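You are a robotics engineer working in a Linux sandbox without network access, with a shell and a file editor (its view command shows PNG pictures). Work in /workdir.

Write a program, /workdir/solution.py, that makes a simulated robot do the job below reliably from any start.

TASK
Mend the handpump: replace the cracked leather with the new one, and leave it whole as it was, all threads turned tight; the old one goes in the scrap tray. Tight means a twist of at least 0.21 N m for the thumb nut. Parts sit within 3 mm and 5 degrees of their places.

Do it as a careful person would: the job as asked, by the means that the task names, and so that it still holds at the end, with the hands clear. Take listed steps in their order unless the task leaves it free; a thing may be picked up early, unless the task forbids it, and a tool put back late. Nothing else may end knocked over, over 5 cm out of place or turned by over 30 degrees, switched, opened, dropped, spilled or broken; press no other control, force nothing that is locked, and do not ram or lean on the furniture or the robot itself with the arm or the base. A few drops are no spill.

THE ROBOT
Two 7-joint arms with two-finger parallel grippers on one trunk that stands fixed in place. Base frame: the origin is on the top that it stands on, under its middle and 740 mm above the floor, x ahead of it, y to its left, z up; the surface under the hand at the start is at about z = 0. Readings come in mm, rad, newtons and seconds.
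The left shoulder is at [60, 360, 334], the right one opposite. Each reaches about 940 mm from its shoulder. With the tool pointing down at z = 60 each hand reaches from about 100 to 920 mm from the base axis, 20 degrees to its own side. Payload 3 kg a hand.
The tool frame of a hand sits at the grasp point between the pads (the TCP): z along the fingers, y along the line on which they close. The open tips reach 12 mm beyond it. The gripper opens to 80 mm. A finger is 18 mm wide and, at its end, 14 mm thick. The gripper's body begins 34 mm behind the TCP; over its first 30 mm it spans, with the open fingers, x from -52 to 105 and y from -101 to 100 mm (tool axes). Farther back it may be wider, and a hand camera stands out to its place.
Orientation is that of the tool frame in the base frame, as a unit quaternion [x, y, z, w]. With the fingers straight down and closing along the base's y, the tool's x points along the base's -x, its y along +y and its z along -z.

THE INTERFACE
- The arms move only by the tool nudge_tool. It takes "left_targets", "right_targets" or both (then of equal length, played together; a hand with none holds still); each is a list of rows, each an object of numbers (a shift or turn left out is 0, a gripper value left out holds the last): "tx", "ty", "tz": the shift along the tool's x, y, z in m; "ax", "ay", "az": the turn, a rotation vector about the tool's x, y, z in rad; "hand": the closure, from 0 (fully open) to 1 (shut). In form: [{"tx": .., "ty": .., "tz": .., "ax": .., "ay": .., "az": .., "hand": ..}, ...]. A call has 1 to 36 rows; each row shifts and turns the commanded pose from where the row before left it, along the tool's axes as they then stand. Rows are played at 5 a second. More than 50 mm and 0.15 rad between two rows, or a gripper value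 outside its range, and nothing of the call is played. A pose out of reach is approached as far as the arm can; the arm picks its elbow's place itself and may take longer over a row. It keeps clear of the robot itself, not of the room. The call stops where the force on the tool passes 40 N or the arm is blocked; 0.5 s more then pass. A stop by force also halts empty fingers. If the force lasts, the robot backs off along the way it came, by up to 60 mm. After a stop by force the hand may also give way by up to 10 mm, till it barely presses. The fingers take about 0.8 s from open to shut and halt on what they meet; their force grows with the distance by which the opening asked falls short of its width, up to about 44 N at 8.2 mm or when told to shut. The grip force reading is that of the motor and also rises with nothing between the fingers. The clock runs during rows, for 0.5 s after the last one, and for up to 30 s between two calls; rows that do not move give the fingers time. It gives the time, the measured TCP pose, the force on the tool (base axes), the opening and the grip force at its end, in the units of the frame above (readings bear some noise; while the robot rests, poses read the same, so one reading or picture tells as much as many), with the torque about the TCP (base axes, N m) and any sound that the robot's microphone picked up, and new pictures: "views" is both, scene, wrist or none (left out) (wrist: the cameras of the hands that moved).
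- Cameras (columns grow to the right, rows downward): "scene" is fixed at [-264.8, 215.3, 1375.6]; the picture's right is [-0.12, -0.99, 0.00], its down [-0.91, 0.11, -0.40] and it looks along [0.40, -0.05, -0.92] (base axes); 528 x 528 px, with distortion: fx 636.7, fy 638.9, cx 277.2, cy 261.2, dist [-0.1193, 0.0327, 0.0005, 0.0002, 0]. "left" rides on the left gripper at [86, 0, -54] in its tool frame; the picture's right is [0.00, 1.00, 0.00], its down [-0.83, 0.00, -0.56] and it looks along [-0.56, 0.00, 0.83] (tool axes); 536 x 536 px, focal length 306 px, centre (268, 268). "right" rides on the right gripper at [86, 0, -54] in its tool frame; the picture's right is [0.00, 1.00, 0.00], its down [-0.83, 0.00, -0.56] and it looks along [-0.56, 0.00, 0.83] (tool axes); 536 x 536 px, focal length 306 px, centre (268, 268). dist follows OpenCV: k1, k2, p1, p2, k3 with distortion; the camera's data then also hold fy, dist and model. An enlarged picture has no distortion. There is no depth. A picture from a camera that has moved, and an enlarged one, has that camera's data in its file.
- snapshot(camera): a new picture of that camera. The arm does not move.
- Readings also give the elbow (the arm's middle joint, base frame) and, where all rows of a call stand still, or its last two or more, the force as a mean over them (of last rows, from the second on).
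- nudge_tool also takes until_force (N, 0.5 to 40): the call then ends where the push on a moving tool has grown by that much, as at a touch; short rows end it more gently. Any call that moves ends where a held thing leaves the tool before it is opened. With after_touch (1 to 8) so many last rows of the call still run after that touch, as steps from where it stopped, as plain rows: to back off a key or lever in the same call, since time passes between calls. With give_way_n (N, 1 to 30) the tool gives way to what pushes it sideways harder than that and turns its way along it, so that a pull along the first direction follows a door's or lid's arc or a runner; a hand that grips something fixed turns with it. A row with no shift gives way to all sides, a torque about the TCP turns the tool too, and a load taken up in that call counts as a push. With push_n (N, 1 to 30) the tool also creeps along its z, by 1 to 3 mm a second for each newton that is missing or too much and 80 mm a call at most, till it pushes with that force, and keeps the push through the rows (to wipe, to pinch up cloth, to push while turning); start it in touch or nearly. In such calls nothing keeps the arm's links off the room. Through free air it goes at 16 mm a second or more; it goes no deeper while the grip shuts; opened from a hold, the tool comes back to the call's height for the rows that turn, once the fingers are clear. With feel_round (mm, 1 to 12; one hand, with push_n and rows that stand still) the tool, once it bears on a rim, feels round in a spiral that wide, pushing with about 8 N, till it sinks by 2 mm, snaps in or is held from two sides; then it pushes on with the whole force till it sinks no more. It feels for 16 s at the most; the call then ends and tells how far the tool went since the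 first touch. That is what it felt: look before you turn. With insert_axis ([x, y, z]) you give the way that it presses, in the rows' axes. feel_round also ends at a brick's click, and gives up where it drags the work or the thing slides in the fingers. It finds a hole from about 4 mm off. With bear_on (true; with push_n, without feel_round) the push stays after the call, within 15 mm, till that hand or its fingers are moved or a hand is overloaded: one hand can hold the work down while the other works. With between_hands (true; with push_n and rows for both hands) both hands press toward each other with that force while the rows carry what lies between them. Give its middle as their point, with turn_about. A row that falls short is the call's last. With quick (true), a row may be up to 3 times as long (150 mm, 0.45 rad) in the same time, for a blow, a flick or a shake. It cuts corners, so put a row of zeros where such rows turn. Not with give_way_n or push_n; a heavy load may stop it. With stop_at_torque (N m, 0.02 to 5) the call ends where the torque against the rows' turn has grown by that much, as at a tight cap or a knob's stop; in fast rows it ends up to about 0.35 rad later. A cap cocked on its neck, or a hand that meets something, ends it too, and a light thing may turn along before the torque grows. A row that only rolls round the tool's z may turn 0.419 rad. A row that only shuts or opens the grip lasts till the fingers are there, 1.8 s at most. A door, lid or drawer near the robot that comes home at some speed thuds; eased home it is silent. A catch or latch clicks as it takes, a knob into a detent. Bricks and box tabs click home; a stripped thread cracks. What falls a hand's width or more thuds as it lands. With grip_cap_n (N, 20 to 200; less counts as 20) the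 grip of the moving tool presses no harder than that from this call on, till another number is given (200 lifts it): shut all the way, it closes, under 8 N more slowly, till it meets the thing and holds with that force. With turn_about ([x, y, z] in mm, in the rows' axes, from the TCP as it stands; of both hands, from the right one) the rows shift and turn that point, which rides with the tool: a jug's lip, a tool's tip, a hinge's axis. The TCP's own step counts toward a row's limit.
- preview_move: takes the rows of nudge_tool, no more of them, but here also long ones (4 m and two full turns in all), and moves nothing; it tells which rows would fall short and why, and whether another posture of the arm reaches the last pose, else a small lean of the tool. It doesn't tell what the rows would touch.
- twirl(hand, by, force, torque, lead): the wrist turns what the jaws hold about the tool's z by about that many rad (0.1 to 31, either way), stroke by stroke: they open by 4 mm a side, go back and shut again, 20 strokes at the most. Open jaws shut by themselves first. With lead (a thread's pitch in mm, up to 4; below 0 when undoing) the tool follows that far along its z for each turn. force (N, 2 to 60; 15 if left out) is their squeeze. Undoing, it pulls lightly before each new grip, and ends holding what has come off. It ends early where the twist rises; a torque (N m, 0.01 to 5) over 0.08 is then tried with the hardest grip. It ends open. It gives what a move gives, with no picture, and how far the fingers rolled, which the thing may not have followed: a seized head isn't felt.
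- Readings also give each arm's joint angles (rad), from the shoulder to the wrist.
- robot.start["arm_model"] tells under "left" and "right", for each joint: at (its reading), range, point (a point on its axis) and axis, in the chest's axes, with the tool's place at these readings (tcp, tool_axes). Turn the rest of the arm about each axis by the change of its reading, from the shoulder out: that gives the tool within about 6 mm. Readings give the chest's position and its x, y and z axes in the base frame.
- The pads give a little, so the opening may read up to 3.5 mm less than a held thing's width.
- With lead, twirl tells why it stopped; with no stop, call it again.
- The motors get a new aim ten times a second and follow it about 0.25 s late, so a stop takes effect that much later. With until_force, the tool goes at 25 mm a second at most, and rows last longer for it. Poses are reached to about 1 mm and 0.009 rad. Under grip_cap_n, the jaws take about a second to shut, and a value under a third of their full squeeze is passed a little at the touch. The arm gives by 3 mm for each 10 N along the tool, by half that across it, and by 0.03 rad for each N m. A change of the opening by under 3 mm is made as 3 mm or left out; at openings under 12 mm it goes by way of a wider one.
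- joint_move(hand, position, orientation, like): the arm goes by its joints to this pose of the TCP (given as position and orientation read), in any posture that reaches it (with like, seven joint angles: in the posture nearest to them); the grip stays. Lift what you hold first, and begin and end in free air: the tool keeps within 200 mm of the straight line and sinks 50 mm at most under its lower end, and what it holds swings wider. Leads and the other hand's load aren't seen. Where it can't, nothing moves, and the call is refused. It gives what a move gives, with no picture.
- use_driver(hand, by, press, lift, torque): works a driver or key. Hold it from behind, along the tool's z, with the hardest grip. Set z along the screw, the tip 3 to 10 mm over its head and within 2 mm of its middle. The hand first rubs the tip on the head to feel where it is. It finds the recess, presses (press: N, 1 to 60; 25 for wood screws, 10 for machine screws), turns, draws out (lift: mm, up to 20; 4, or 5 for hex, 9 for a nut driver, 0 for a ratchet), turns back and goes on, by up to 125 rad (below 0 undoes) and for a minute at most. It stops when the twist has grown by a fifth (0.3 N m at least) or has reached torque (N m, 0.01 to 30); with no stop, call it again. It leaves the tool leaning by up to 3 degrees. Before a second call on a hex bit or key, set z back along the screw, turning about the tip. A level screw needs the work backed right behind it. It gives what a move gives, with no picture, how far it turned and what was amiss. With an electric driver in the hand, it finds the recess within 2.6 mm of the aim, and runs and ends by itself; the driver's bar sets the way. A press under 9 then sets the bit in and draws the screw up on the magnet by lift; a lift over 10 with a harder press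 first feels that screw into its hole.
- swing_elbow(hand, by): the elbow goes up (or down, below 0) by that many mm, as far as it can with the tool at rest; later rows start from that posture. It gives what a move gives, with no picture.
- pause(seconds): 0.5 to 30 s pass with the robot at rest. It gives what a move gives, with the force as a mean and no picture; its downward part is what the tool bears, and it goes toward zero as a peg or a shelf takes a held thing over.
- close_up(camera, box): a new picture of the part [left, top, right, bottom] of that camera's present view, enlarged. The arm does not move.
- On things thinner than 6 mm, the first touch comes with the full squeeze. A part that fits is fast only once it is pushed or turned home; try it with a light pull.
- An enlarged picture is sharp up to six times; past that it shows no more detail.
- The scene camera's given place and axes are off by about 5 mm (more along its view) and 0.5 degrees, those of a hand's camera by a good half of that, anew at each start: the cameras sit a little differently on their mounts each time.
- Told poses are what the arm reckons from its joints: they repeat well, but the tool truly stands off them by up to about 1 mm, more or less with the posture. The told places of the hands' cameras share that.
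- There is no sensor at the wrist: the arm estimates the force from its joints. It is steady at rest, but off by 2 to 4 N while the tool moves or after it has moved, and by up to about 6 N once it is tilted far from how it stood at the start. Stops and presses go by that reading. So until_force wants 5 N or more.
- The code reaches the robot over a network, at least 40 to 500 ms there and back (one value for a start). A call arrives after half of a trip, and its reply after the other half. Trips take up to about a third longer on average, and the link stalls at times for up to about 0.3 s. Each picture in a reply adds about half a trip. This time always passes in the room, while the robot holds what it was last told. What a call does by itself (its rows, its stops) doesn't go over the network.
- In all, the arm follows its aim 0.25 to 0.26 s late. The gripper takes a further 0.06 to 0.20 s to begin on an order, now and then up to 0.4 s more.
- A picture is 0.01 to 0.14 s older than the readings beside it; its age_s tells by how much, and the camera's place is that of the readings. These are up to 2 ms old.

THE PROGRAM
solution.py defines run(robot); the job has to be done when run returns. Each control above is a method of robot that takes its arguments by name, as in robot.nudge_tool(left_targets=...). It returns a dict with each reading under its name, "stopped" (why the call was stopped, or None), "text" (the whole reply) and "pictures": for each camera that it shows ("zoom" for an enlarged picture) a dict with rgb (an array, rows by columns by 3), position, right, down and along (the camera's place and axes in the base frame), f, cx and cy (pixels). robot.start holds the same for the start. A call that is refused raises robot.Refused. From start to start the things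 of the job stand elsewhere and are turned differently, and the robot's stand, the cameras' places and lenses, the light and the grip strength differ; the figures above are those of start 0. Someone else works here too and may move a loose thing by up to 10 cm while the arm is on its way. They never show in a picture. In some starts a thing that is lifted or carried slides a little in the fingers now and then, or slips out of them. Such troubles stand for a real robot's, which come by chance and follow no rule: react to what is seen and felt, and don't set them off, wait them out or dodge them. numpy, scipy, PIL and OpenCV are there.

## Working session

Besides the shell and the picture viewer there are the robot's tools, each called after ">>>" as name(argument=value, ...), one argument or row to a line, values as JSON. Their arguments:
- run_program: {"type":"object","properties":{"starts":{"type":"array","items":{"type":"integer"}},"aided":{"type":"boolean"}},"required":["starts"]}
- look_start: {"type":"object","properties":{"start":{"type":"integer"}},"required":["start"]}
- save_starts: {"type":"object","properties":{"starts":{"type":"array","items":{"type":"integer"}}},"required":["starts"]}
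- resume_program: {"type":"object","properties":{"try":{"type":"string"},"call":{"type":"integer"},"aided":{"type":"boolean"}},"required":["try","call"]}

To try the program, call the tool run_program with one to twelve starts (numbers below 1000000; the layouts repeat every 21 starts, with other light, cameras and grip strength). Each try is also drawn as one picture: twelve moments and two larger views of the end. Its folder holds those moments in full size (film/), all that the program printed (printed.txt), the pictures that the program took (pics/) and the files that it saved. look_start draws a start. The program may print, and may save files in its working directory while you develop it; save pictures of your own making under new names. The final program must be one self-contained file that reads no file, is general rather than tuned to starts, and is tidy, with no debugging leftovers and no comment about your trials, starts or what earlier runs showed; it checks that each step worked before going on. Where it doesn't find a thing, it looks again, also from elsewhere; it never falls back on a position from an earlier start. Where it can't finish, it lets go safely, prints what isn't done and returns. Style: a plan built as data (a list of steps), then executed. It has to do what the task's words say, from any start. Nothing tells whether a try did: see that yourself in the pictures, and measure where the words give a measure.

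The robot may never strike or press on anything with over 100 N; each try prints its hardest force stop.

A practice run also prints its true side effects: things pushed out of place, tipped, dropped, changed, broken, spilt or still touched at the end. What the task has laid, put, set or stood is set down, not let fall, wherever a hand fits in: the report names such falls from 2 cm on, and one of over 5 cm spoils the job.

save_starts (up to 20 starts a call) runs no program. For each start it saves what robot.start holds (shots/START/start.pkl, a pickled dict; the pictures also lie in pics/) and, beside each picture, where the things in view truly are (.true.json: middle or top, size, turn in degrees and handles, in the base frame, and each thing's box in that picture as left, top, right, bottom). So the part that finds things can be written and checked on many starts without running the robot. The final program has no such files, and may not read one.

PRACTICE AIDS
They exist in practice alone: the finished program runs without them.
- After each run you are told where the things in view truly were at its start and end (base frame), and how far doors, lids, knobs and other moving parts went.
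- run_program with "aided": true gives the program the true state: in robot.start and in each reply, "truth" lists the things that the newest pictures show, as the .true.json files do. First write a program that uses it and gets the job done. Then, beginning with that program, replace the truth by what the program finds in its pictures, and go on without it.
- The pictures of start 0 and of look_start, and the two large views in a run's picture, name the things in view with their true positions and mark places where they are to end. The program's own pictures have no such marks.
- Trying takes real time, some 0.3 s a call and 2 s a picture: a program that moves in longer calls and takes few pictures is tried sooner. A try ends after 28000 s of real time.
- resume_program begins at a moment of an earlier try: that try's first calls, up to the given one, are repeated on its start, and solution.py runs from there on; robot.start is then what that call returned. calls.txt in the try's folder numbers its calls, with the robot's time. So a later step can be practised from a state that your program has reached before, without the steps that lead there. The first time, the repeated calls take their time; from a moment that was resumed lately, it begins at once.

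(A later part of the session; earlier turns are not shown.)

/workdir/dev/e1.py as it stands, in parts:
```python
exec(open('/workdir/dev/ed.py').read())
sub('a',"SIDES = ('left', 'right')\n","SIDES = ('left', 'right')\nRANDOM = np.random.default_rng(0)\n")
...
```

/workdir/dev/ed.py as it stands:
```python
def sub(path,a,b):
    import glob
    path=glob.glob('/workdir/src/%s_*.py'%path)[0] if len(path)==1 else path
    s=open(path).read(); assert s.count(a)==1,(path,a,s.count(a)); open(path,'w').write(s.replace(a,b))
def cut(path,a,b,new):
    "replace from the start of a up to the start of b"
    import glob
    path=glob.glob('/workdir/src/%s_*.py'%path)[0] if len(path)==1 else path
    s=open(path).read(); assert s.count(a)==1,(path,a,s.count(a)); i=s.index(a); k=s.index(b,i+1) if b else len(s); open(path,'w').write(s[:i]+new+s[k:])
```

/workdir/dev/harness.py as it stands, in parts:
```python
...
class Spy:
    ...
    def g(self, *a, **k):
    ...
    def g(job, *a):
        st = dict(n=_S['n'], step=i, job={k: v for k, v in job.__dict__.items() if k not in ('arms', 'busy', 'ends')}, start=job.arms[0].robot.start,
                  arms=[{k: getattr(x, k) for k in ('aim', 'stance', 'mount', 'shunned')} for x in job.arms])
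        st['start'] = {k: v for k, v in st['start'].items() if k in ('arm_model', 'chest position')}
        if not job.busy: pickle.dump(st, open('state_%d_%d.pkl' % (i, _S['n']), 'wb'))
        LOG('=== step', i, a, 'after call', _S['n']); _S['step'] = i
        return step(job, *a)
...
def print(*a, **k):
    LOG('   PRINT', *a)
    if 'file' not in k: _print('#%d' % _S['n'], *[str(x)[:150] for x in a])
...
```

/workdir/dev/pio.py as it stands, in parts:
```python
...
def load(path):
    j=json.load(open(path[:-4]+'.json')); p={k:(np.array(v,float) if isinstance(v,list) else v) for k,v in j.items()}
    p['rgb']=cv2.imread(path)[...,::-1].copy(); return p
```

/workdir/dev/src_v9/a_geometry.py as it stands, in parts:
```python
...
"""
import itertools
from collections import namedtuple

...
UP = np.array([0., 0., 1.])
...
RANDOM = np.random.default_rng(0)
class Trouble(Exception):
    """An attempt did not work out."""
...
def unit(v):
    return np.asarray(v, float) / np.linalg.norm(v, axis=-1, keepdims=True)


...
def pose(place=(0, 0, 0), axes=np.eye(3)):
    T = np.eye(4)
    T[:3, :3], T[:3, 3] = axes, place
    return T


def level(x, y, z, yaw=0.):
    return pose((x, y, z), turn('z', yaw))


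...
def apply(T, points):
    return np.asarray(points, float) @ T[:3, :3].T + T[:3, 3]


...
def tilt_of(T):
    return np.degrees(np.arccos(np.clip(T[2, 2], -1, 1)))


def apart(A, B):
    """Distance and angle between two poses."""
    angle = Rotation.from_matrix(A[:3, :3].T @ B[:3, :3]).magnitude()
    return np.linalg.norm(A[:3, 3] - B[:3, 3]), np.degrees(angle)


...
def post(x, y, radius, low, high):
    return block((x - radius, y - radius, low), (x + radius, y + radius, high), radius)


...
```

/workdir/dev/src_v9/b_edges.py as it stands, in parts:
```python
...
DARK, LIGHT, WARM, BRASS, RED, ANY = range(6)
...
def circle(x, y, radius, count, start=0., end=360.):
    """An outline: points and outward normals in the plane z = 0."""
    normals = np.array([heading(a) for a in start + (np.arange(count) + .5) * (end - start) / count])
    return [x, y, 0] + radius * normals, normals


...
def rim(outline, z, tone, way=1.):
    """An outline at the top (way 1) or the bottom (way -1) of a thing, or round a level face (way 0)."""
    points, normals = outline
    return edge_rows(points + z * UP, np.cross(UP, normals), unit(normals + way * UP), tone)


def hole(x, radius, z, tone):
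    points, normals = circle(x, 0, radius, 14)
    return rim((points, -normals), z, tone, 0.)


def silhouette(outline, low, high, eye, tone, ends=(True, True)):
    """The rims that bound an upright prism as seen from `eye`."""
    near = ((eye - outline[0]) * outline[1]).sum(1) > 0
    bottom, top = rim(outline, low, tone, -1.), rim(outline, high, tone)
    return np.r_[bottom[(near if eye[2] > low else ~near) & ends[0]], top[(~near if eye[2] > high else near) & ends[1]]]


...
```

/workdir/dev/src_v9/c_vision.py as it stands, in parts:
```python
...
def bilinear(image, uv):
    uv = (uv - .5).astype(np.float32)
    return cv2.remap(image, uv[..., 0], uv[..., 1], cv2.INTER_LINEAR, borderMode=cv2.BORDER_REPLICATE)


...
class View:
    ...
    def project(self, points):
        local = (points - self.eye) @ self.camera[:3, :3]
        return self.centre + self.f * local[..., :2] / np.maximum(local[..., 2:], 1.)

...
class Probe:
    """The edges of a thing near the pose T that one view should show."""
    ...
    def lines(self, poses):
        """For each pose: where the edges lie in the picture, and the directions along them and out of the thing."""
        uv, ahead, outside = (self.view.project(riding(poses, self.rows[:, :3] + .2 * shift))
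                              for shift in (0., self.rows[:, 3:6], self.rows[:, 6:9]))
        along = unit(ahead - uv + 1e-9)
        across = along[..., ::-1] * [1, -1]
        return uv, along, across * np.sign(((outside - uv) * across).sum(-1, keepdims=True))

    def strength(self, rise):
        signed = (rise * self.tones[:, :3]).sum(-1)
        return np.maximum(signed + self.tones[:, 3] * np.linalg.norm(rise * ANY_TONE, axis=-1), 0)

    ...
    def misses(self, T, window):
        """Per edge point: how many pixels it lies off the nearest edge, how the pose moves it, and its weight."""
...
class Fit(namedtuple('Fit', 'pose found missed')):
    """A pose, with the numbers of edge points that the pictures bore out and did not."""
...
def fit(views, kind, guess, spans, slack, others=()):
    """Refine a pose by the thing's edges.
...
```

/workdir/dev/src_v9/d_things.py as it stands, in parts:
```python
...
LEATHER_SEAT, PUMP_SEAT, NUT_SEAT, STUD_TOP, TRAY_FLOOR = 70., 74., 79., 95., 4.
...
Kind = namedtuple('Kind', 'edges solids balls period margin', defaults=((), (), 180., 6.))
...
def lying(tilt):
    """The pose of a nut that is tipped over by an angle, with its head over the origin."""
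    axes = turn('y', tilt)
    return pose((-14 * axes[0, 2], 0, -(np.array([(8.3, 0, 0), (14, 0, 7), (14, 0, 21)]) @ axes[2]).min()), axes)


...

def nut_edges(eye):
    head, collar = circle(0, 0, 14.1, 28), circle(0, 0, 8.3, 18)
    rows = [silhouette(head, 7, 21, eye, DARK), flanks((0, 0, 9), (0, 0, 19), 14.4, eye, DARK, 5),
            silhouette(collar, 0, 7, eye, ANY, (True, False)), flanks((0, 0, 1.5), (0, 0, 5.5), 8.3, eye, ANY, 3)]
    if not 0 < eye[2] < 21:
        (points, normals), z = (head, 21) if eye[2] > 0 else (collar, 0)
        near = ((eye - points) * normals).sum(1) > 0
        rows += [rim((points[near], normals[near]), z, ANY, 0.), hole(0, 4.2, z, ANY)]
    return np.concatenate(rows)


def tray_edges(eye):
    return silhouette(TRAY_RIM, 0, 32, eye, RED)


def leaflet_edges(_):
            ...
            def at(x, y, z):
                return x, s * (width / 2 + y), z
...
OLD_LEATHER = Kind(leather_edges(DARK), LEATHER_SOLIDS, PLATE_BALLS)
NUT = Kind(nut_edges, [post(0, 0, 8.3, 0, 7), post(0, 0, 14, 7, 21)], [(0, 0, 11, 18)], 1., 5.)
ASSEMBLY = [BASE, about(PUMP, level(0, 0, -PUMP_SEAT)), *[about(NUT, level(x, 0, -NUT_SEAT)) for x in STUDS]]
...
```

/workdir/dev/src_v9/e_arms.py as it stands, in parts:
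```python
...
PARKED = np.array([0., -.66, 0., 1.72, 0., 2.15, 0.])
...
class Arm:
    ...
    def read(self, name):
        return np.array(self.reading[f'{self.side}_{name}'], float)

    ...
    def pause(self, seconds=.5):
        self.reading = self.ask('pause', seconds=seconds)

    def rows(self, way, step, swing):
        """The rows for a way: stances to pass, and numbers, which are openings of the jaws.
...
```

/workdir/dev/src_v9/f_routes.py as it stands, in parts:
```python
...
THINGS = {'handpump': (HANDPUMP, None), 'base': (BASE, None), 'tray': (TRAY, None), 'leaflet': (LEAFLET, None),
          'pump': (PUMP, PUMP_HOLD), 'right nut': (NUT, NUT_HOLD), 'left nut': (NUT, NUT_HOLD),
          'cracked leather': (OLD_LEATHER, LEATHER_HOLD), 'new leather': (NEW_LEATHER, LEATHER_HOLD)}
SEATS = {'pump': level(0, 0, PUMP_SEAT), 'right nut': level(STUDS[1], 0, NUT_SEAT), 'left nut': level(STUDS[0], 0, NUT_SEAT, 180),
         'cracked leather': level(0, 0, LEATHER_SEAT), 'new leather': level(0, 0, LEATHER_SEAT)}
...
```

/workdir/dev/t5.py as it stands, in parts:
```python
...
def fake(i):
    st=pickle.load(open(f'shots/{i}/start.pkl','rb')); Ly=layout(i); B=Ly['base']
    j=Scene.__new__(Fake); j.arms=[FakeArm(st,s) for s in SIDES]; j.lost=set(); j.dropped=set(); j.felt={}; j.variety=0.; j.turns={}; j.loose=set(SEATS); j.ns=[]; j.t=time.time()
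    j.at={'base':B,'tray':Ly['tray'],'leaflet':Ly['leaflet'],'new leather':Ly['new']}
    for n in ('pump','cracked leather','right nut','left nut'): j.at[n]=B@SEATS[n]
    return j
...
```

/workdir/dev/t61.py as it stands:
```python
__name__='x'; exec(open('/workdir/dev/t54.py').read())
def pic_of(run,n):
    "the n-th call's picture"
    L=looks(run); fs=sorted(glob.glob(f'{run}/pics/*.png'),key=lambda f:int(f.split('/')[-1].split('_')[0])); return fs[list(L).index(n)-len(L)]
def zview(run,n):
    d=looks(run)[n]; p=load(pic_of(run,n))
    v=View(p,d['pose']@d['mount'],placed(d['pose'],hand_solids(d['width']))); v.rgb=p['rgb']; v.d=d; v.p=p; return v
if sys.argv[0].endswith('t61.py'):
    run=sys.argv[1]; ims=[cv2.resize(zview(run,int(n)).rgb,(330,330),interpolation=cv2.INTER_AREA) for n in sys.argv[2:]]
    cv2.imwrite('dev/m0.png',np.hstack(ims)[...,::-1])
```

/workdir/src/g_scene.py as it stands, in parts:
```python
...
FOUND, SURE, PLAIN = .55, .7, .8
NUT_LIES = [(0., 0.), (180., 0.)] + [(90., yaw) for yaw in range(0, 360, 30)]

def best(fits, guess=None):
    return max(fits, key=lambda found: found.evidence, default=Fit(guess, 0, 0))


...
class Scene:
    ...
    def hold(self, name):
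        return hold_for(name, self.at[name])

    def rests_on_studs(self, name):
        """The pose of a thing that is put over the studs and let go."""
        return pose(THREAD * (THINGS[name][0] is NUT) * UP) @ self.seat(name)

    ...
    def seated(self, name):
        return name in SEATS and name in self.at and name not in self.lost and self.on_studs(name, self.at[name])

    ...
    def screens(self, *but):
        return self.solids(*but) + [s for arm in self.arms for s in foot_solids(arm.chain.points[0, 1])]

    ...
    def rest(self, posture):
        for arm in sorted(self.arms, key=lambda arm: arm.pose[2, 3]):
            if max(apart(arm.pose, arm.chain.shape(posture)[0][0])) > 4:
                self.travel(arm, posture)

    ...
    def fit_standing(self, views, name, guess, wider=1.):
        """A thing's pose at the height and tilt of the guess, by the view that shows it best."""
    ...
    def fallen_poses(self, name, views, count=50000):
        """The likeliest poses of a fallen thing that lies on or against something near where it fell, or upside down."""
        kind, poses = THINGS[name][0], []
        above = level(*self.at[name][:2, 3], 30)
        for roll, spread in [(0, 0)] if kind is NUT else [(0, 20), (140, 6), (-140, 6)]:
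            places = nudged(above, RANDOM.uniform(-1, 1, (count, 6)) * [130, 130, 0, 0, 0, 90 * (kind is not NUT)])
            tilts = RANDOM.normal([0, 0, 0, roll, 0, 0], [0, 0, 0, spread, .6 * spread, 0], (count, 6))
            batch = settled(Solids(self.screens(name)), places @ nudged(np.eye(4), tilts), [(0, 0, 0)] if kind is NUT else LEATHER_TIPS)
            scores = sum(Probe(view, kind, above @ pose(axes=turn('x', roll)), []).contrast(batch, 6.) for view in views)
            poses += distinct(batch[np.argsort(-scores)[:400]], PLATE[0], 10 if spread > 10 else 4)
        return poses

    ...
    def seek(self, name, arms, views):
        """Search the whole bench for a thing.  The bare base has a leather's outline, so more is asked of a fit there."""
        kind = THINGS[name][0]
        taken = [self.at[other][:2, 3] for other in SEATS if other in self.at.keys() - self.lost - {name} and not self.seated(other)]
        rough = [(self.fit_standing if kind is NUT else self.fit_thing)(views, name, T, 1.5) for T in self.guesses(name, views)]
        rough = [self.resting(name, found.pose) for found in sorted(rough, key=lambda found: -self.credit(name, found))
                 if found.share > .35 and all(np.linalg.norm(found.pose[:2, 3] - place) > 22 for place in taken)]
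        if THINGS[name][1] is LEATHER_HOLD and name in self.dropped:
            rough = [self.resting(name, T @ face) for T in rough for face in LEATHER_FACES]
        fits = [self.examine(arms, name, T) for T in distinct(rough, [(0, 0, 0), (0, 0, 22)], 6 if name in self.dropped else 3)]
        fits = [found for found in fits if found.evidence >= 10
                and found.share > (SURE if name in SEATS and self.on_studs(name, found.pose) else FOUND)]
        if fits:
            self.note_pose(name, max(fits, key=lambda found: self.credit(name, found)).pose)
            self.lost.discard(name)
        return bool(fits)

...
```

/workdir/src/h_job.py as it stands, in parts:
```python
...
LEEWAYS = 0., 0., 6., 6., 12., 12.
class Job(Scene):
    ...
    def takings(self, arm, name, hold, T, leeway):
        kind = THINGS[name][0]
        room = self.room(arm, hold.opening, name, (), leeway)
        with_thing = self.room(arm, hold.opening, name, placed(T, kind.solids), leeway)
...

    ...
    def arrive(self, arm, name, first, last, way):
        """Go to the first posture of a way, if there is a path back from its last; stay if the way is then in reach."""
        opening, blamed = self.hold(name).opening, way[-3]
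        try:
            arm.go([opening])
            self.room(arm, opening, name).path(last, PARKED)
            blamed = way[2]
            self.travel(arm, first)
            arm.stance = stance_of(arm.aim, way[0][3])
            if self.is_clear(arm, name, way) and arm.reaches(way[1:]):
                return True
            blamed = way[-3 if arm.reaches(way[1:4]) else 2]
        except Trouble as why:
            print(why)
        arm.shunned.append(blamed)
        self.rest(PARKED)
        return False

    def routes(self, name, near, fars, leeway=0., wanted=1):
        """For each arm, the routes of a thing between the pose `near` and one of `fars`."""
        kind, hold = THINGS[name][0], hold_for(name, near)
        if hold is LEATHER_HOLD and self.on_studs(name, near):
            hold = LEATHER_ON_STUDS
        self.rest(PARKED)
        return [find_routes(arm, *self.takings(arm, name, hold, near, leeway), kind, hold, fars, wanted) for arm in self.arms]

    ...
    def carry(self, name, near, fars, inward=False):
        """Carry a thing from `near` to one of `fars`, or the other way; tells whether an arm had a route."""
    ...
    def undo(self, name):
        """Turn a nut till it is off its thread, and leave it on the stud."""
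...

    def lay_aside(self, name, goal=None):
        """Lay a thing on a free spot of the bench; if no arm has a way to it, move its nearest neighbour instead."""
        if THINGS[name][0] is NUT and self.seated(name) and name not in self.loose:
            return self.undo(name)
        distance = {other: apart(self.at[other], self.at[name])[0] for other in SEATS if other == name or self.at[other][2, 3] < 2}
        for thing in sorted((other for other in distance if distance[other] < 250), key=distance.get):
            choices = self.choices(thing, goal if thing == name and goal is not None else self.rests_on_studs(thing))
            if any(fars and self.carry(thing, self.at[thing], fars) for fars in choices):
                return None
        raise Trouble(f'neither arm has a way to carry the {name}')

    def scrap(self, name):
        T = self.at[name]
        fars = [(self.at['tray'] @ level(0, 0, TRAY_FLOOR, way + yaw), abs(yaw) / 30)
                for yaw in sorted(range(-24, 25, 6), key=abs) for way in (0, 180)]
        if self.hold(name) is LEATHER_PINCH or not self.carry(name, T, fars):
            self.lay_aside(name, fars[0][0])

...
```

```bash
cd /workdir; cat > dev/t63.py <<'E'
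__name__='x'; exec(open('/workdir/dev/t61.py').read())
import functools
looks=functools.lru_cache(4)(looks)
S=pickle.load(open('dev/nutset.pkl','rb'))
part=int(sys.argv[1]); out=[]
j=fake(0); rng=np.random.default_rng(0)
S=[s for s in S if (s['truth'] and (s['truth']['tilt']>5 or rng.random()<.5)) or (not s['truth'] and s['share']>.5)]
for k,s in enumerate(S):
    if k%2!=part: continue
    views=[zview(s['run'],n) for n in s['calls']]; j.at=dict(views[0].d['at']); name=s['name']; g=s['guess']
    foot=level(g[0],g[1],0,g[3] if g[4]<170 else 0); z=g[2]-lying(g[4])[2,3]; foot[2,3]=max(z,0); foot[:2,3]-=(foot[:3,:3]@lying(g[4])[:3,3])[:2]
    H=[]
    for tilt,yaw in NUT_LIES:
        T=foot@level(0,0,0,yaw)@lying(tilt); row=[]
        for v in views:
            f=j.fit_standing([v],name,T,s['wider']); p=Probe(v,NUT,f.pose,j.screens(name))
            if len(p.rows)>5:
                miss,_,w=p.misses(f.pose,.3); uv,_,ac=p.lines(f.pose[None]); r=np.maximum(.7*p.pixels,1.5)[:,None]
                st=p.strength(bilinear(v.channels,uv+r*ac)-bilinear(v.channels,uv-r*ac))[0]
                row.append(dict(pose=f.pose,found=f.found,missed=f.missed,miss=miss,w=w,st=st,tone=p.rows[:,9],pix=p.pixels.mean()))
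        H.append((tilt,row))
    out.append((s,H))
pickle.dump(out,open(f'dev/nutH{part}.pkl','wb'))
E
export OMP_NUM_THREADS=1; python3 dev/t63.py 0 & python3 dev/t63.py 1; wait; cat src/b_edges.py | head -30; grep -n "def apart" -A6 src/a_geometry.py
```

```text
# ------------------------------------------------------------------------------ edges of the things

# An edge is a table of rows: point, tangent, outward direction, tone.  The tone says how the
# channels of a picture change on the way out, and how much any change at all counts.
DARK, LIGHT, WARM, BRASS, RED, ANY = range(6)
TONES = np.array([[6, 0, 0, 0], [-6, 0, 0, 0], [0, -3, -15, .25], [0, 0, -14, .5], [0, -9, 13, .15], [0, 0, 0, 1.]])
ANY_TONE = np.array([5., 14., 14.])


def edge_rows(points, tangents, outward, tone):
    points = np.asarray(points, float)
    return np.c_[points, np.broadcast_to(tangents, points.shape), np.broadcast_to(outward, points.shape),
                 np.full(len(points), tone)]


def segment(a, b, outward, tone, count=8):
    return edge_rows(np.linspace(a, b, count), unit(np.subtract(b, a)), unit(outward), tone)


def circle(x, y, radius, count, start=0., end=360.):
    """An outline: points and outward normals in the plane z = 0."""
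    normals = np.array([heading(a) for a in start + (np.arange(count) + .5) * (end - start) / count])
    return [x, y, 0] + radius * normals, normals


def hull(discs, spacing):
    """The outline of a belt laid anticlockwise round discs (x, y, radius)."""
    def bearing(a, b):
        return np.degrees(np.arctan2(b[1] - a[1], b[0] - a[0]) - np.arccos((a[2] - b[2]) / np.hypot(b[0] - a[0], b[1] - a[1])))
82:def apart(A, B):
83-    """Distance and angle between two poses."""
84-    angle = Rotation.from_matrix(A[:3, :3].T @ B[:3, :3]).magnitude()
85-    return np.linalg.norm(A[:3, 3] - B[:3, 3]), np.degrees(angle)
86-
87-
88-def stance(place, azimuth, lean):
```

```bash
cd /workdir; cat > dev/t64.py <<'E'
__name__='x'; exec(open('/workdir/dev/rep.py').read())
from collections import Counter
D=sum((pickle.load(open(f'dev/nutH{p}.pkl','rb')) for p in (0,1)),[])
def mid(T): return apply(T,(0,0,14))
def ev(r): return r['found']-r['missed']
def judge(score,pen,show=False):
    C=Counter(); tr=[]; fa=[]
    for s,H in D:
        sc=[]
        for tilt,row in H:
            if not row: sc.append(-99); continue
            v=[score(r) for r in row]; good=[r for r,x in zip(row,v) if x>0]
            tot=sum(x for x in v if x>0) or max(v)
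            if len(good)==2: tot-=pen(np.linalg.norm(mid(good[0]['pose'])-mid(good[1]['pose'])),min(v))
            sc.append(tot)
        k=int(np.argmax(sc)); t=s['truth']
        if t:
            tt=round(t['tilt']/90)*90; row=H[k][1]; b=max(row,key=score) if row else None
            e=np.linalg.norm(apply(b['pose'],(0,0,10.5))[:2]-t['centre'][:2]) if b else 99
            C[(tt,len(s['calls']),'ok' if H[k][0]==tt and e<5 else 'far' if H[k][0]==tt else 'BAD')]+=1; tr.append(sc[k])
            if show and (H[k][0]!=tt or e>5): print(s['run'][-12:],s['calls'],t['centre'],t['tilt'],'->',H[k][0],'e%.1f'%e,np.round(sc[:2]),round(max(sc[2:])))
        else: fa.append(sc[k])
    tr,fa=np.sort(tr),np.sort(fa)
    print({k:v for k,v in sorted(C.items()) if k[2]!='ok'},'true p2/p10 %.0f %.0f'%tuple(np.percentile(tr,[2,10])),'false>p10: %d/%d'%((fa>np.percentile(tr,10)).sum(),len(fa)))
if sys.argv[0].endswith('t64.py'):
  for s,H in D:
    t=s['truth']
    if t and len(s['calls'])==2 and (t['tilt']>170 or (t['tilt']<5 and RANDOM.random()<.2)):
        print(t['tilt'],[( [ev(r) for r in row], round(np.linalg.norm(mid(row[0]['pose'])-mid(row[-1]['pose'])),1)) for tilt,row in H[:2] if row])
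  none=lambda d,m:0
  judge(ev,none)
  for a in (3,4,5,6): judge(ev,lambda d,m:m*np.clip((d-a)/3,0,1))
  for c in (.3,.4,.5): 
    soft=lambda r:(np.tanh(r['st']/2)-c).sum(); print('soft',c); judge(soft,none); judge(soft,lambda d,m:m*np.clip((d-3)/3,0,1))
E
python3 dev/t64.py
```

```text
0 [([61, 64], np.float64(0.8)), ([12, 14], np.float64(7.8))]
0 [([62, 59], np.float64(1.7)), ([6, -6], np.float64(7.9))]
180 [([-25, -37], np.float64(5.0)), ([-24, -19], np.float64(5.4))]
0 [([63, 58], np.float64(6.8)), ([-8, 10], np.float64(9.8))]
0 [([44, 64], np.float64(2.8)), ([-3, -8], np.float64(4.2))]
0 [([-11, 49], np.float64(7.8)), ([-35, -20], np.float64(9.4))]
180 [([-12, 36], np.float64(8.5)), ([28, 32], np.float64(5.8))]
0 [([58, 58], np.float64(5.4)), ([26, 8], np.float64(6.1))]
180 [([0, -33], np.float64(8.2)), ([-32], np.float64(0.0))]
0 [([63, 59], np.float64(0.6)), ([4, 4], np.float64(8.2))]
180 [([47, 8], np.float64(4.4)), ([38, 48], np.float64(2.5))]
180 [([21, 50], np.float64(1.8)), ([22, 34], np.float64(7.7))]
0 [([65, 11], np.float64(3.6)), ([6, 10], np.float64(7.0))]
180 [([42, -29], np.float64(5.8)), ([28, 30], np.float64(6.2))]
180 [([7, 39], np.float64(6.3)), ([21, 26], np.float64(4.4))]
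180 [([-25], np.float64(0.0)), ([-4], np.float64(0.0))]
{(0, 2, 'BAD'): 2, (0, 2, 'far'): 3, (90, 1, 'BAD'): 1, (90, 1, 'far'): 22, (90, 2, 'BAD'): 1, (90, 2, 'far'): 10, (180, 1, 'BAD'): 2, (180, 2, 'BAD'): 5} true p2/p10 -19 -13 false>p10: 110/112
{(0, 2, 'BAD'): 2, (0, 2, 'far'): 3, (90, 1, 'BAD'): 1, (90, 1, 'far'): 22, (90, 2, 'BAD'): 1, (90, 2, 'far'): 10, (180, 1, 'BAD'): 2, (180, 2, 'BAD'): 7} true p2/p10 -19 -13 false>p10: 110/112
{(0, 2, 'BAD'): 2, (0, 2, 'far'): 3, (90, 1, 'BAD'): 1, (90, 1, 'far'): 22, (90, 2, 'BAD'): 1, (90, 2, 'far'): 10, (180, 1, 'BAD'): 2, (180, 2, 'BAD'): 5} true p2/p10 -19 -13 false>p10: 110/112
{(0, 2, 'BAD'): 2, (0, 2, 'far'): 3, (90, 1, 'BAD'): 1, (90, 1, 'far'): 22, (90, 2, 'BAD'): 1, (90, 2, 'far'): 10, (180, 1, 'BAD'): 2, (180, 2, 'BAD'): 4} true p2/p10 -19 -13 false>p10: 110/112
{(0, 2, 'BAD'): 2, (0, 2, 'far'): 3, (90, 1, 'BAD'): 1, (90, 1, 'far'): 22, (90, 2, 'BAD'): 1, (90, 2, 'far'): 10, (180, 1, 'BAD'): 2, (180, 2, 'BAD'): 4} true p2/p10 -19 -13 false>p10: 110/112
soft 0.3
{(0, 2, 'BAD'): 3, (0, 2, 'far'): 3, (90, 1, 'BAD'): 3, (90, 1, 'far'): 20, (90, 2, 'BAD'): 1, (90, 2, 'far'): 12, (180, 1, 'BAD'): 2, (180, 2, 'BAD'): 4, (180, 2, 'far'): 1} true p2/p10 -2 -0 false>p10: 110/112
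{(0, 2, 'BAD'): 2, (0, 2, 'far'): 3, (90, 1, 'BAD'): 3, (90, 1, 'far'): 20, (90, 2, 'far'): 12, (180, 1, 'BAD'): 2, (180, 2, 'BAD'): 4} true p2/p10 -2 -0 false>p10: 110/112
soft 0.4
{(0, 2, 'BAD'): 2, (0, 2, 'far'): 3, (90, 1, 'BAD'): 3, (90, 1, 'far'): 20, (90, 2, 'BAD'): 1, (90, 2, 'far'): 12, (180, 1, 'BAD'): 2, (180, 2, 'BAD'): 4, (180, 2, 'far'): 1} true p2/p10 -9 -6 false>p10: 110/112
{(0, 2, 'BAD'): 2, (0, 2, 'far'): 3, (90, 1, 'BAD'): 3, (90, 1, 'far'): 20, (90, 2, 'BAD'): 1, (90, 2, 'far'): 12, (180, 1, 'BAD'): 2, (180, 2, 'BAD'): 4} true p2/p10 -9 -6 false>p10: 110/112
soft 0.5
{(0, 2, 'BAD'): 2, (0, 2, 'far'): 3, (90, 1, 'BAD'): 3, (90, 1, 'far'): 20, (90, 2, 'BAD'): 1, (90, 2, 'far'): 12, (180, 1, 'BAD'): 2, (180, 2, 'BAD'): 5} true p2/p10 -16 -12 false>p10: 109/112
{(0, 2, 'BAD'): 2, (0, 2, 'far'): 3, (90, 1, 'BAD'): 3, (90, 1, 'far'): 20, (90, 2, 'BAD'): 1, (90, 2, 'far'): 12, (180, 1, 'BAD'): 2, (180, 2, 'BAD'): 4} true p2/p10 -16 -12 false>p10: 109/112
```

```bash
cd /workdir; grep -n "def yaw_of" -A4 src/a_geometry.py; cat > dev/t65.py <<'E'
__name__='x'; exec(open('/workdir/dev/t61.py').read())
D=sum((pickle.load(open(f'dev/nutH{p}.pkl','rb')) for p in (0,1)),[])
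ims=[]; j=fake(0)
for s,H in D:
    t=s['truth']
    if t and t['tilt']>160:
        for i,n in enumerate(s['calls']):
            v=zview(s['run'],n); c=v.project(np.array(t['centre'],float)); r=v.f*24/np.linalg.norm(v.eye-t['centre']); k=100/r
            M=np.array([[k,0,100-k*c[0]],[0,k,100-k*c[1]]]); im=cv2.warpAffine((255*(v.rgb/255.)**.6).astype(np.uint8),M,(200,200),flags=cv2.INTER_CUBIC)
            row=H[1][1]
            if len(row)==len(s['calls']):
                p=Probe(v,NUT,row[i]['pose'],[]); w=p.misses(row[i]['pose'],.3)[2]
                for uv,ww in zip(p.lines(row[i]['pose'][None])[0][0],w): cv2.circle(im,tuple((M@np.r_[uv-.5,1]).round().astype(int)),1,(0,255,0) if ww>0 else (255,0,0),-1)
            cv2.putText(im,s['run'][-3:]+' %d'%n,(2,12),0,.4,(255,255,0)); ims.append(im)
ims+=[0*ims[0]]*(-len(ims)%7)
cv2.imwrite('dev/m0.png',np.vstack([np.hstack(ims[i:i+7]) for i in range(0,len(ims),7)])[...,::-1])
E
python3 dev/t65.py
```

```text
74:def yaw_of(T):
75-    return np.degrees(np.arctan2(T[1, 0], T[0, 0]))
76-
77-
78-def tilt_of(T):
```

View /workdir/dev/m0.png

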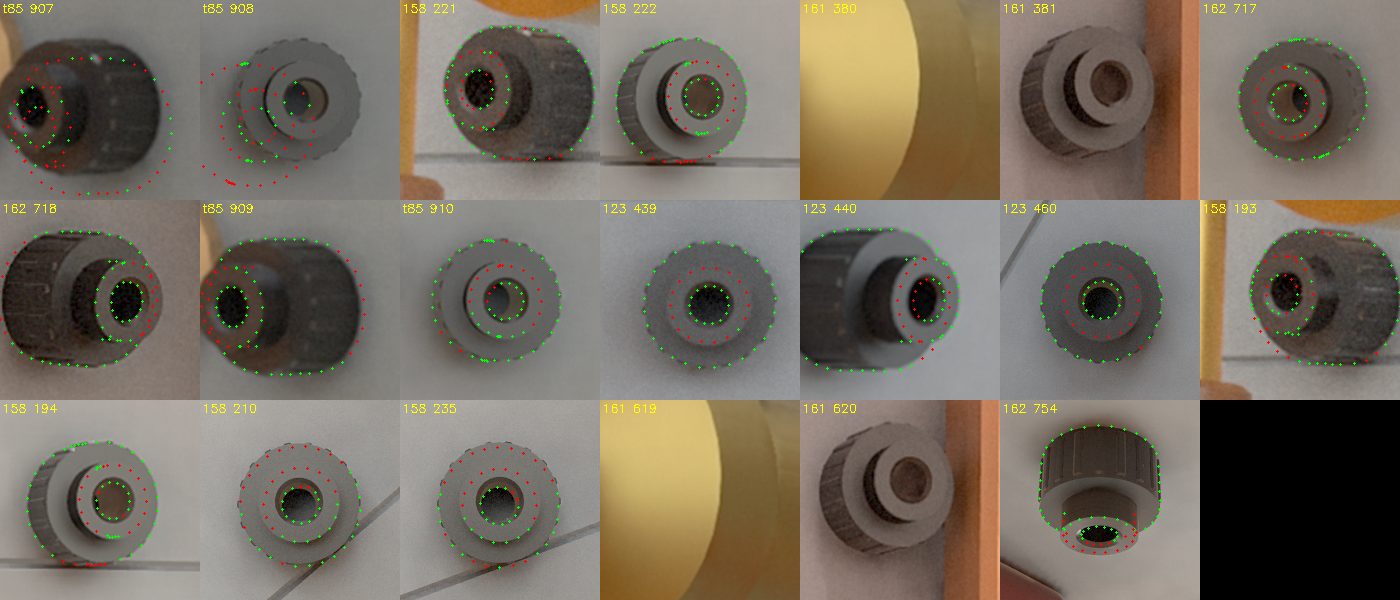

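```bash
cd /workdir; sed -n 30,74p src/b_edges.py; cat > dev/t66.py <<'E'
__name__='x'; exec(open('/workdir/dev/t61.py').read())
ims=[]
for run,n,c in (('040/040_start162',754,None),('040/040_start158',918,None),('040/040_start158',210,None),('040/040_start161',381,None)):
    v=zview('dev/keep/'+run,n); t=[s for s in pickle.load(open('dev/nutset.pkl','rb')) if s['run'].endswith(run) and s['truth'] and s['truth']['tilt']>170][0]['truth']
    c=v.project(np.array(t['centre'],float)); r=v.f*21/np.linalg.norm(v.eye-t['centre']); k=200/r
    M=np.array([[k,0,200-k*c[0]],[0,k,200-k*c[1]]]); im=cv2.warpAffine((255*(v.rgb/255.)**.6).astype(np.uint8),M,(400,400),flags=cv2.INTER_CUBIC)
    T=level(*t['centre'][:2],0)@lying(180); T=fit([v],Kind(lambda e:silhouette(circle(0,0,14.1,40),7,21,e,DARK)),T,(4,4,0,0,0,0),(5,5,.01,.01,.01,.01)).pose
    for rr,z,col in ((14.1,7,(0,255,0)),(14.1,21,(0,255,0)),(8.3,7,(0,255,255)),(8.3,0,(255,255,0)),(4.2,0,(255,0,0))):
        for uv in v.project(apply(T,circle(0,0,rr,28)[0]+z*UP)): cv2.circle(im,tuple((M@np.r_[uv-.5,1]).round().astype(int)),1,col,-1)
    ims.append(im)
cv2.imwrite('dev/m0.png',np.hstack(ims)[...,::-1])
E
python3 dev/t66.py
```

```text
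        return np.degrees(np.arctan2(b[1] - a[1], b[0] - a[0]) - np.arccos((a[2] - b[2]) / np.hypot(b[0] - a[0], b[1] - a[1])))
    parts = []
    for before, a, b in zip(np.roll(discs, 1, 0), discs, np.roll(discs, -1, 0)):
        end = bearing(a, b)
        sweep = (end - bearing(before, a)) % 360
        parts.append(circle(*a, max(1, int(np.radians(sweep) * a[2] / spacing * 1.5)), end - sweep, end))
        ends = [[d[0], d[1], 0] + d[2] * heading(end) for d in (a, b)]
        line = np.linspace(*ends, int(np.linalg.norm(ends[1] - ends[0]) / spacing) + 2)[1:-1]
        parts.append((line, np.broadcast_to(heading(end), line.shape)))
    return tuple(np.concatenate(p) for p in zip(*parts))


def rectangle(x, y, corner, spacing):
    return hull([(i * (x - corner), j * (y - corner), corner) for i, j in ((1, 1), (-1, 1), (-1, -1), (1, -1))], spacing)


def rim(outline, z, tone, way=1.):
    """An outline at the top (way 1) or the bottom (way -1) of a thing, or round a level face (way 0)."""
    points, normals = outline
    return edge_rows(points + z * UP, np.cross(UP, normals), unit(normals + way * UP), tone)


def hole(x, radius, z, tone):
    points, normals = circle(x, 0, radius, 14)
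    return rim((points, -normals), z, tone, 0.)


def silhouette(outline, low, high, eye, tone, ends=(True, True)):
    """The rims that bound an upright prism as seen from `eye`."""
    near = ((eye - outline[0]) * outline[1]).sum(1) > 0
    bottom, top = rim(outline, low, tone, -1.), rim(outline, high, tone)
    return np.r_[bottom[(near if eye[2] > low else ~near) & ends[0]], top[(~near if eye[2] > high else near) & ends[1]]]


def flanks(a, b, radius, eye, tone, count=6):
    """The two straight outlines of a cylinder from a to b."""
    a, b = np.array(a, float), np.array(b, float)
    axis = unit(b - a)
    sight = eye - a - ((eye - a) @ axis) * axis
    k = radius / max(np.linalg.norm(sight), radius)
    if k > .8:
        return np.zeros((0, 10))
    normals = [k * unit(sight) + s * np.sqrt(1 - k * k) * np.cross(axis, unit(sight)) for s in (1, -1)]
    return np.concatenate([segment(a + radius * n, b + radius * n, n, tone, count) for n in normals])
```

View /workdir/dev/m0.png

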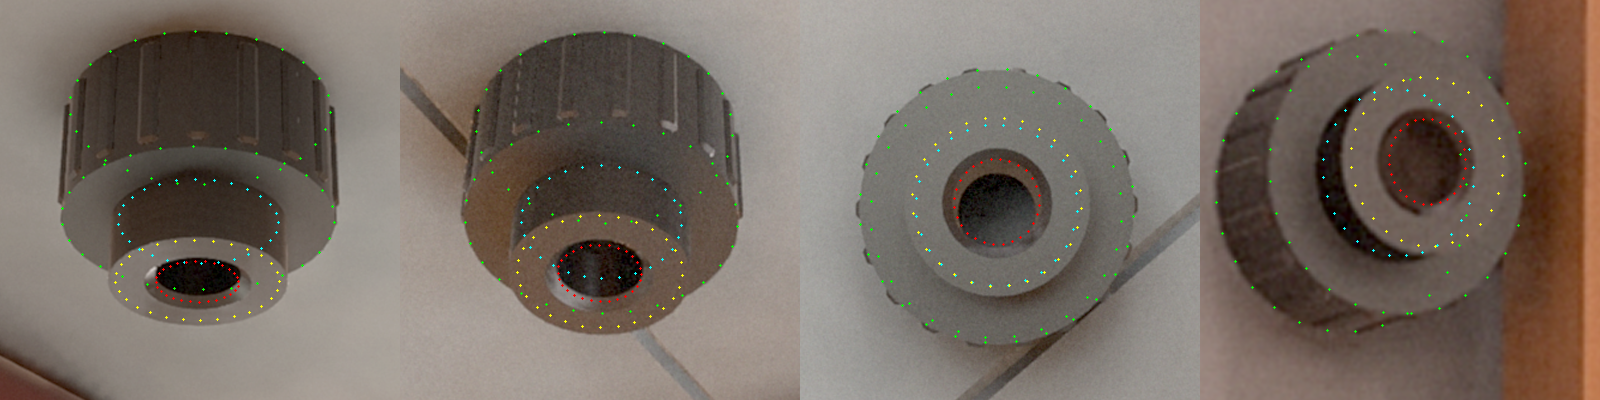

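```bash
cd /workdir; cp -r src dev/src_v10; python3 - <<'E'
exec(open('dev/ed.py').read())
cut('d','def nut_edges(eye):','def tray_edges','''def nut_edges(eye):
    """The collar's end shows against the bench, but not against the head, which has the same shade."""
    head, collar = circle(0, 0, 14.1, 28), circle(0, 0, 9., 18)
    end = silhouette(collar, 0, 7, eye, ANY, (True, False))
    behind = end[:, :2] + 7 * (end[:, :2] - eye[:2]) / max(-eye[2], 1e-3)
    rows = [silhouette(head, 7, 21, eye, DARK), flanks((0, 0, 9), (0, 0, 19), 14.4, eye, DARK, 5),
            end[np.linalg.norm(behind, axis=1) > 14.5], flanks((0, 0, 1.5), (0, 0, 5.5), 9., eye, ANY, 3)]
    if eye[2] > 21:
        rows += [near_rim(head, 21, eye), hole(0, 4.2, 21, ANY)]
    if eye[2] < 0:
        rows += [near_rim(head, 7, eye), near_rim(collar, 7, eye), near_rim(collar, 0, eye), hole(0, 5.3, 0, ANY)]
    return np.concatenate(rows)


''')
sub('b','''def flanks(a, b''','''def near_rim(outline, z, eye):
    """The part of a level face's rim where the wall beside it is seen too."""
    points, normals = outline
    near = (unit(eye - points) * normals).sum(1) > .05
    return rim((points[near], normals[near]), z, ANY, 0.)


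def flanks(a, b''')
sub('d','[(8.3, 0, 0), (14, 0, 7)','[(9, 0, 0), (14, 0, 7)')
sub('d','post(0, 0, 8.3, 0, 7)','post(0, 0, 9, 0, 7)')
sub('dev/t63.py',"    H=[]\n","""    t=s['truth']
    if t: foot=level(*(t['centre'][:2]+np.random.default_rng(k).normal(0,2,2)),22*(t['centre'][2]>28))
    elif g[4]==90: foot=level(g[0],g[1],max(z,0))
    H=[]
""")
E
head -3 dev/rep.py; export OMP_NUM_THREADS=1; python3 dev/t63.py 0 & python3 dev/t63.py 1; wait; python3 dev/t64.py
```

```text
exec(open('/workdir/dev/vis.py').read())
for f in sorted(glob.glob('/workdir/src/[e-z]_*.py')): exec(compile(open(f).read(),f,'exec'))
def looks(run): return {d['n']:d for d in pickle.load(open(f'{run}/looks.pkl','rb'))}
0 [([63, 63], np.float64(0.8)), ([19, 20], np.float64(7.7))]
0 [([62, 55], np.float64(1.6)), ([9, 7], np.float64(7.9))]
180 [([17, 38], np.float64(1.7)), ([75, 60], np.float64(8.8))]
0 [([61, 66], np.float64(6.8)), ([-27, 23], np.float64(11.2))]
0 [([36, 60], np.float64(2.9)), ([-11, 10], np.float64(6.7))]
0 [([-12, 49], np.float64(5.6)), ([-21, 11], np.float64(0.8))]
180 [([37, 32], np.float64(13.1)), ([55, 68], np.float64(5.6))]
0 [([60, 64], np.float64(5.5)), ([33, 21], np.float64(6.2))]
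180 [([34], np.float64(0.0)), ([63], np.float64(0.0))]
0 [([62, 65], np.float64(0.6)), ([20, -21], np.float64(2.7))]
180 [([45, 36], np.float64(9.6)), ([71, 80], np.float64(1.6))]
180 [([19, 48], np.float64(1.7)), ([-1, 68], np.float64(4.8))]
0 [([63, 10], np.float64(3.5)), ([23, 9], np.float64(6.8))]
180 [([42, -3], np.float64(8.2)), ([40, 75], np.float64(6.8))]
180 [([-2, 36], np.float64(7.6)), ([52, 68], np.float64(4.6))]
180 [([20], np.float64(0.0)), ([59], np.float64(0.0))]
{(0, 1, 'far'): 1, (0, 2, 'far'): 2, (90, 1, 'far'): 2, (180, 2, 'far'): 1} true p2/p10 31 49 false>p10: 14/112
{(0, 1, 'far'): 1, (0, 2, 'far'): 2, (90, 1, 'far'): 2, (90, 2, 'far'): 1, (180, 2, 'far'): 1} true p2/p10 31 49 false>p10: 12/112
{(0, 1, 'far'): 1, (0, 2, 'far'): 2, (90, 1, 'far'): 2, (180, 2, 'far'): 1} true p2/p10 31 49 false>p10: 13/112
{(0, 1, 'far'): 1, (0, 2, 'far'): 2, (90, 1, 'far'): 2, (180, 2, 'far'): 1} true p2/p10 31 49 false>p10: 14/112
{(0, 1, 'far'): 1, (0, 2, 'far'): 2, (90, 1, 'far'): 2, (180, 2, 'far'): 1} true p2/p10 31 49 false>p10: 14/112
soft 0.3
{(0, 1, 'far'): 1, (0, 2, 'BAD'): 2, (0, 2, 'far'): 2, (90, 2, 'far'): 2, (180, 1, 'BAD'): 2, (180, 2, 'BAD'): 1, (180, 2, 'far'): 1} true p2/p10 17 27 false>p10: 17/112
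{(0, 1, 'far'): 1, (0, 2, 'BAD'): 2, (0, 2, 'far'): 2, (90, 2, 'far'): 2, (180, 1, 'BAD'): 2, (180, 2, 'BAD'): 2} true p2/p10 17 26 false>p10: 15/112
soft 0.4
{(0, 1, 'far'): 1, (0, 2, 'far'): 2, (90, 2, 'far'): 2, (180, 1, 'BAD'): 2, (180, 2, 'BAD'): 1, (180, 2, 'far'): 1} true p2/p10 11 19 false>p10: 14/112
{(0, 1, 'far'): 1, (0, 2, 'far'): 2, (90, 2, 'far'): 1, (180, 1, 'BAD'): 2, (180, 2, 'BAD'): 1, (180, 2, 'far'): 1} true p2/p10 11 19 false>p10: 14/112
soft 0.5
{(0, 1, 'far'): 1, (0, 2, 'far'): 2, (90, 2, 'far'): 3, (180, 1, 'BAD'): 2, (180, 2, 'BAD'): 1, (180, 2, 'far'): 1} true p2/p10 3 11 false>p10: 14/112
{(0, 1, 'far'): 1, (0, 2, 'far'): 2, (90, 2, 'far'): 2, (180, 1, 'BAD'): 2, (180, 2, 'BAD'): 1, (180, 2, 'far'): 1} true p2/p10 3 11 false>p10: 13/112
```

```bash
cd /workdir; cat > dev/t67.py <<'E'
__name__='x'; exec(open('/workdir/dev/t61.py').read()); exec(open('/workdir/dev/t64.py').read())
R=[]
for s,H in D:
    fits=[]
    for tilt,row in H:
        good=[r for r in row if ev(r)>0] or sorted(row,key=ev)[-1:]
        if good: fits.append(Fit(max(good,key=ev)['pose'],sum(r['found'] for r in good),sum(r['missed'] for r in good)))
    if fits: R.append((s,best(fits)))
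for lab,sel in (('true',[f for s,f in R if s['truth']]),('false',[f for s,f in R if not s['truth']])):
    print(lab); print(np.histogram2d([f.share for f in sel],[f.evidence for f in sel],[[0,.55,.6,.65,.7,.75,.8,.9,1.01],[-99,10,15,20,25,30,40,60,500]])[0].astype(int))
ims=[]
for s,f in [x for x in R if not x[0]['truth'] and x[1].evidence>=24][:14]+[x for x in R if x[0]['truth'] and (x[1].evidence<35 or x[1].share<.75)][:7]:
    col=[]
    for n in (s['calls']*2)[:2]:
        v=zview(s['run'],n); m=apply(f.pose,11*UP); c=v.project(m); r=v.f*30/np.linalg.norm(v.eye-m); k=70/r
        M=np.array([[k,0,70-k*c[0]],[0,k,70-k*c[1]]]); col.append(cv2.warpAffine((255*(v.rgb/255.)**.7).astype(np.uint8),M,(140,140)))
    im=np.vstack(col); cv2.putText(im,'%s%s %.2f %d t%d'%('T' if s['truth'] else 'F',s['run'][-3:],f.share,f.evidence,tilt_of(f.pose)),(2,12),0,.38,(255,255,0)); ims.append(im)
ims+=[0*ims[0]]*(-len(ims)%11)
cv2.imwrite('dev/m0.png',np.vstack([np.hstack(ims[i:i+11]) for i in range(0,len(ims),11)])[...,::-1])
E
python3 dev/t67.py
```

```text
true
[[ 0  0  0  0  0  0  0  0]
 [ 0  0  0  0  0  0  0  0]
 [ 0  0  0  0  0  0  0  0]
 [ 0  0  0  0  1  0  0  0]
 [ 0  0  0  0  0  1  1  1]
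 [ 0  0  0  1  0  0  5  5]
 [ 0  0  0  0  1  2  8 43]
 [ 0  0  0  0  0  1  3 70]]
false
[[45  1  0  0  0  0  0  0]
 [12  5  1  0  0  0  0  0]
 [ 6  4  3  1  0  0  0  0]
 [ 3  2  0  2  1  1  1  0]
 [ 0  1  1  0  1  1  0  0]
 [ 2  0  0  0  0  0  1  1]
 [ 0  2  0  0  0  1  0  6]
 [ 0  0  0  1  0  0  0  6]]
```

View /workdir/dev/m0.png

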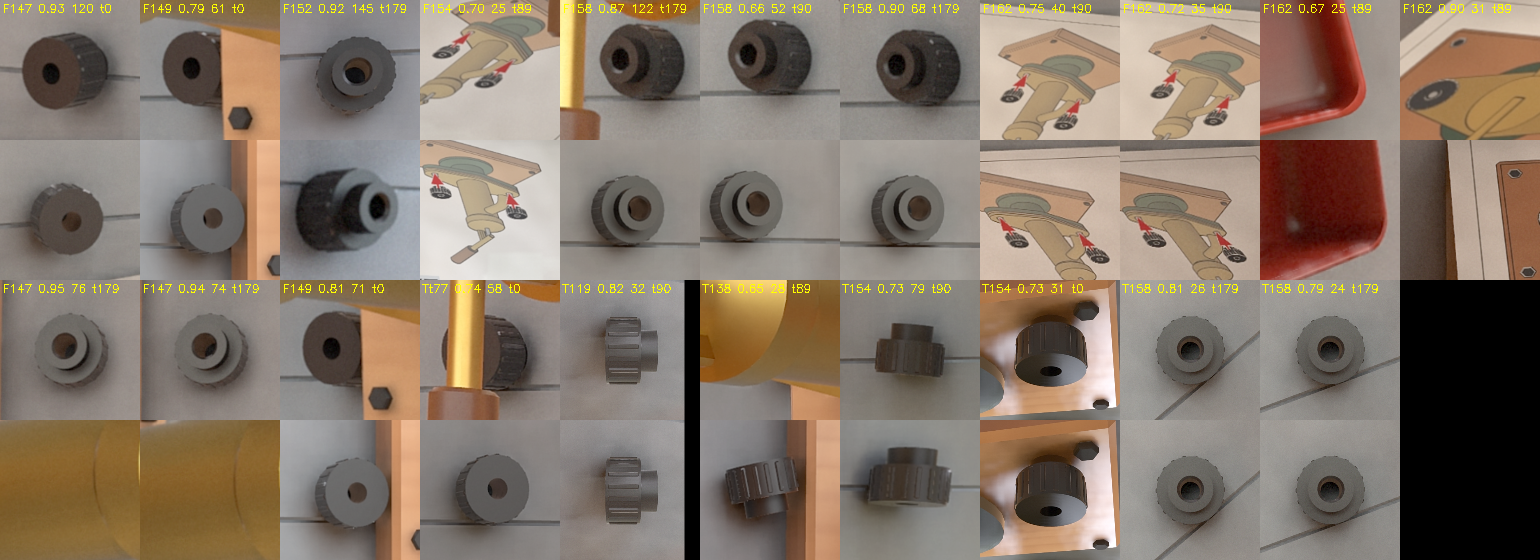

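```bash
cd /workdir; head -20 src/a_geometry.py; python3 - <<'E'
exec(open('dev/ed.py').read())
sub('g','''            scores = sum(Probe(view, kind, above @''','''            batch = batch[batch[:, 2, 3] < (HIGHEST_FOOTING if kind is NUT else STUD_TOP + 60)]
            scores = sum(Probe(view, kind, above @''')
sub('g','''NUT_LIES = [(0., 0.)''','''# A fallen nut comes to rest in one of these ways (tilt, yaw), on nothing higher than the base's board.
HIGHEST_FOOTING = 26.
NUT_LIES = [(0., 0.)''')
sub('g','found.evidence >= 10\n','found.evidence >= (25 if kind is NUT else 10)\n')
sub('h','''        """For each arm, the routes of a thing between the pose `near` and one of `fars`."""''','''        """For each arm, the routes of a thing between the pose `near` and one of `fars`.

        Many of these searches may follow each other, so each begins with a call that keeps the link alive.
        """''')
sub('h','''        self.rest(PARKED)
        return [find_routes''','''        self.rest(PARKED)
        self.arms[0].pause()
        return [find_routes''')
cut('h','    def lay_aside(self','    def scrap(','''    def neighbours(self, name):
        """The loose things round a thing, the nearest first; none if no arm could take it even without them."""
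        distance = {other: apart(self.at[other], self.at[name])[0] for other in SEATS if other != name and self.at[other][2, 3] < 2}
        near = sorted((other for other in distance if distance[other] < 250), key=distance.get)
        cleared = copy.copy(self)
        cleared.at = {other: T for other, T in self.at.items() if other not in near}
        if any(cleared.takings(arm, name, self.hold(name), self.at[name], max(LEEWAYS))[1] for arm in self.arms):
            yield from near

    def lay_aside(self, name, goal=None):
        """Lay a thing on a free spot of the bench; if no arm has a way to it, move a neighbour instead."""
        if THINGS[name][0] is NUT and self.seated(name) and name not in self.loose:
            return self.undo(name)
        for thing in itertools.chain([name], self.neighbours(name)):
            choices = self.choices(thing, goal if thing == name and goal is not None else self.rests_on_studs(thing))
            if any(fars and self.carry(thing, self.at[thing], fars) for fars in choices):
                return None
        raise Trouble(f'neither arm has a way to carry the {name}')

''')
sub('a','import itertools\n','import copy\nimport itertools\n')
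E
grep -n "STUD_TOP + 60" src/g_scene.py
```

```text
"""Mend the handpump.

Both thumb nuts are undone and laid on the bench, the pump is lifted off, the cracked leather goes
to the scrap tray and the new one onto the studs; then the pump and the nuts go back and the nuts
are turned tight.  Lengths are in mm and angles in degrees, except joint angles (rad).

A pose is a 4 x 4 matrix.  A stance is a pose of the tool, written as (x, y, z, azimuth, lean, roll):
the tool's x points to the azimuth, the wrist leans that way, and the jaws close off level by the roll.
"""
import itertools
from collections import namedtuple

import cv2
import numpy as np
from scipy.spatial.transform import Rotation

UP = np.array([0., 0., 1.])
SIDES = ('left', 'right')
RANDOM = np.random.default_rng(0)

148:            batch = batch[batch[:, 2, 3] < (HIGHEST_FOOTING if kind is NUT else STUD_TOP + 60)]
```

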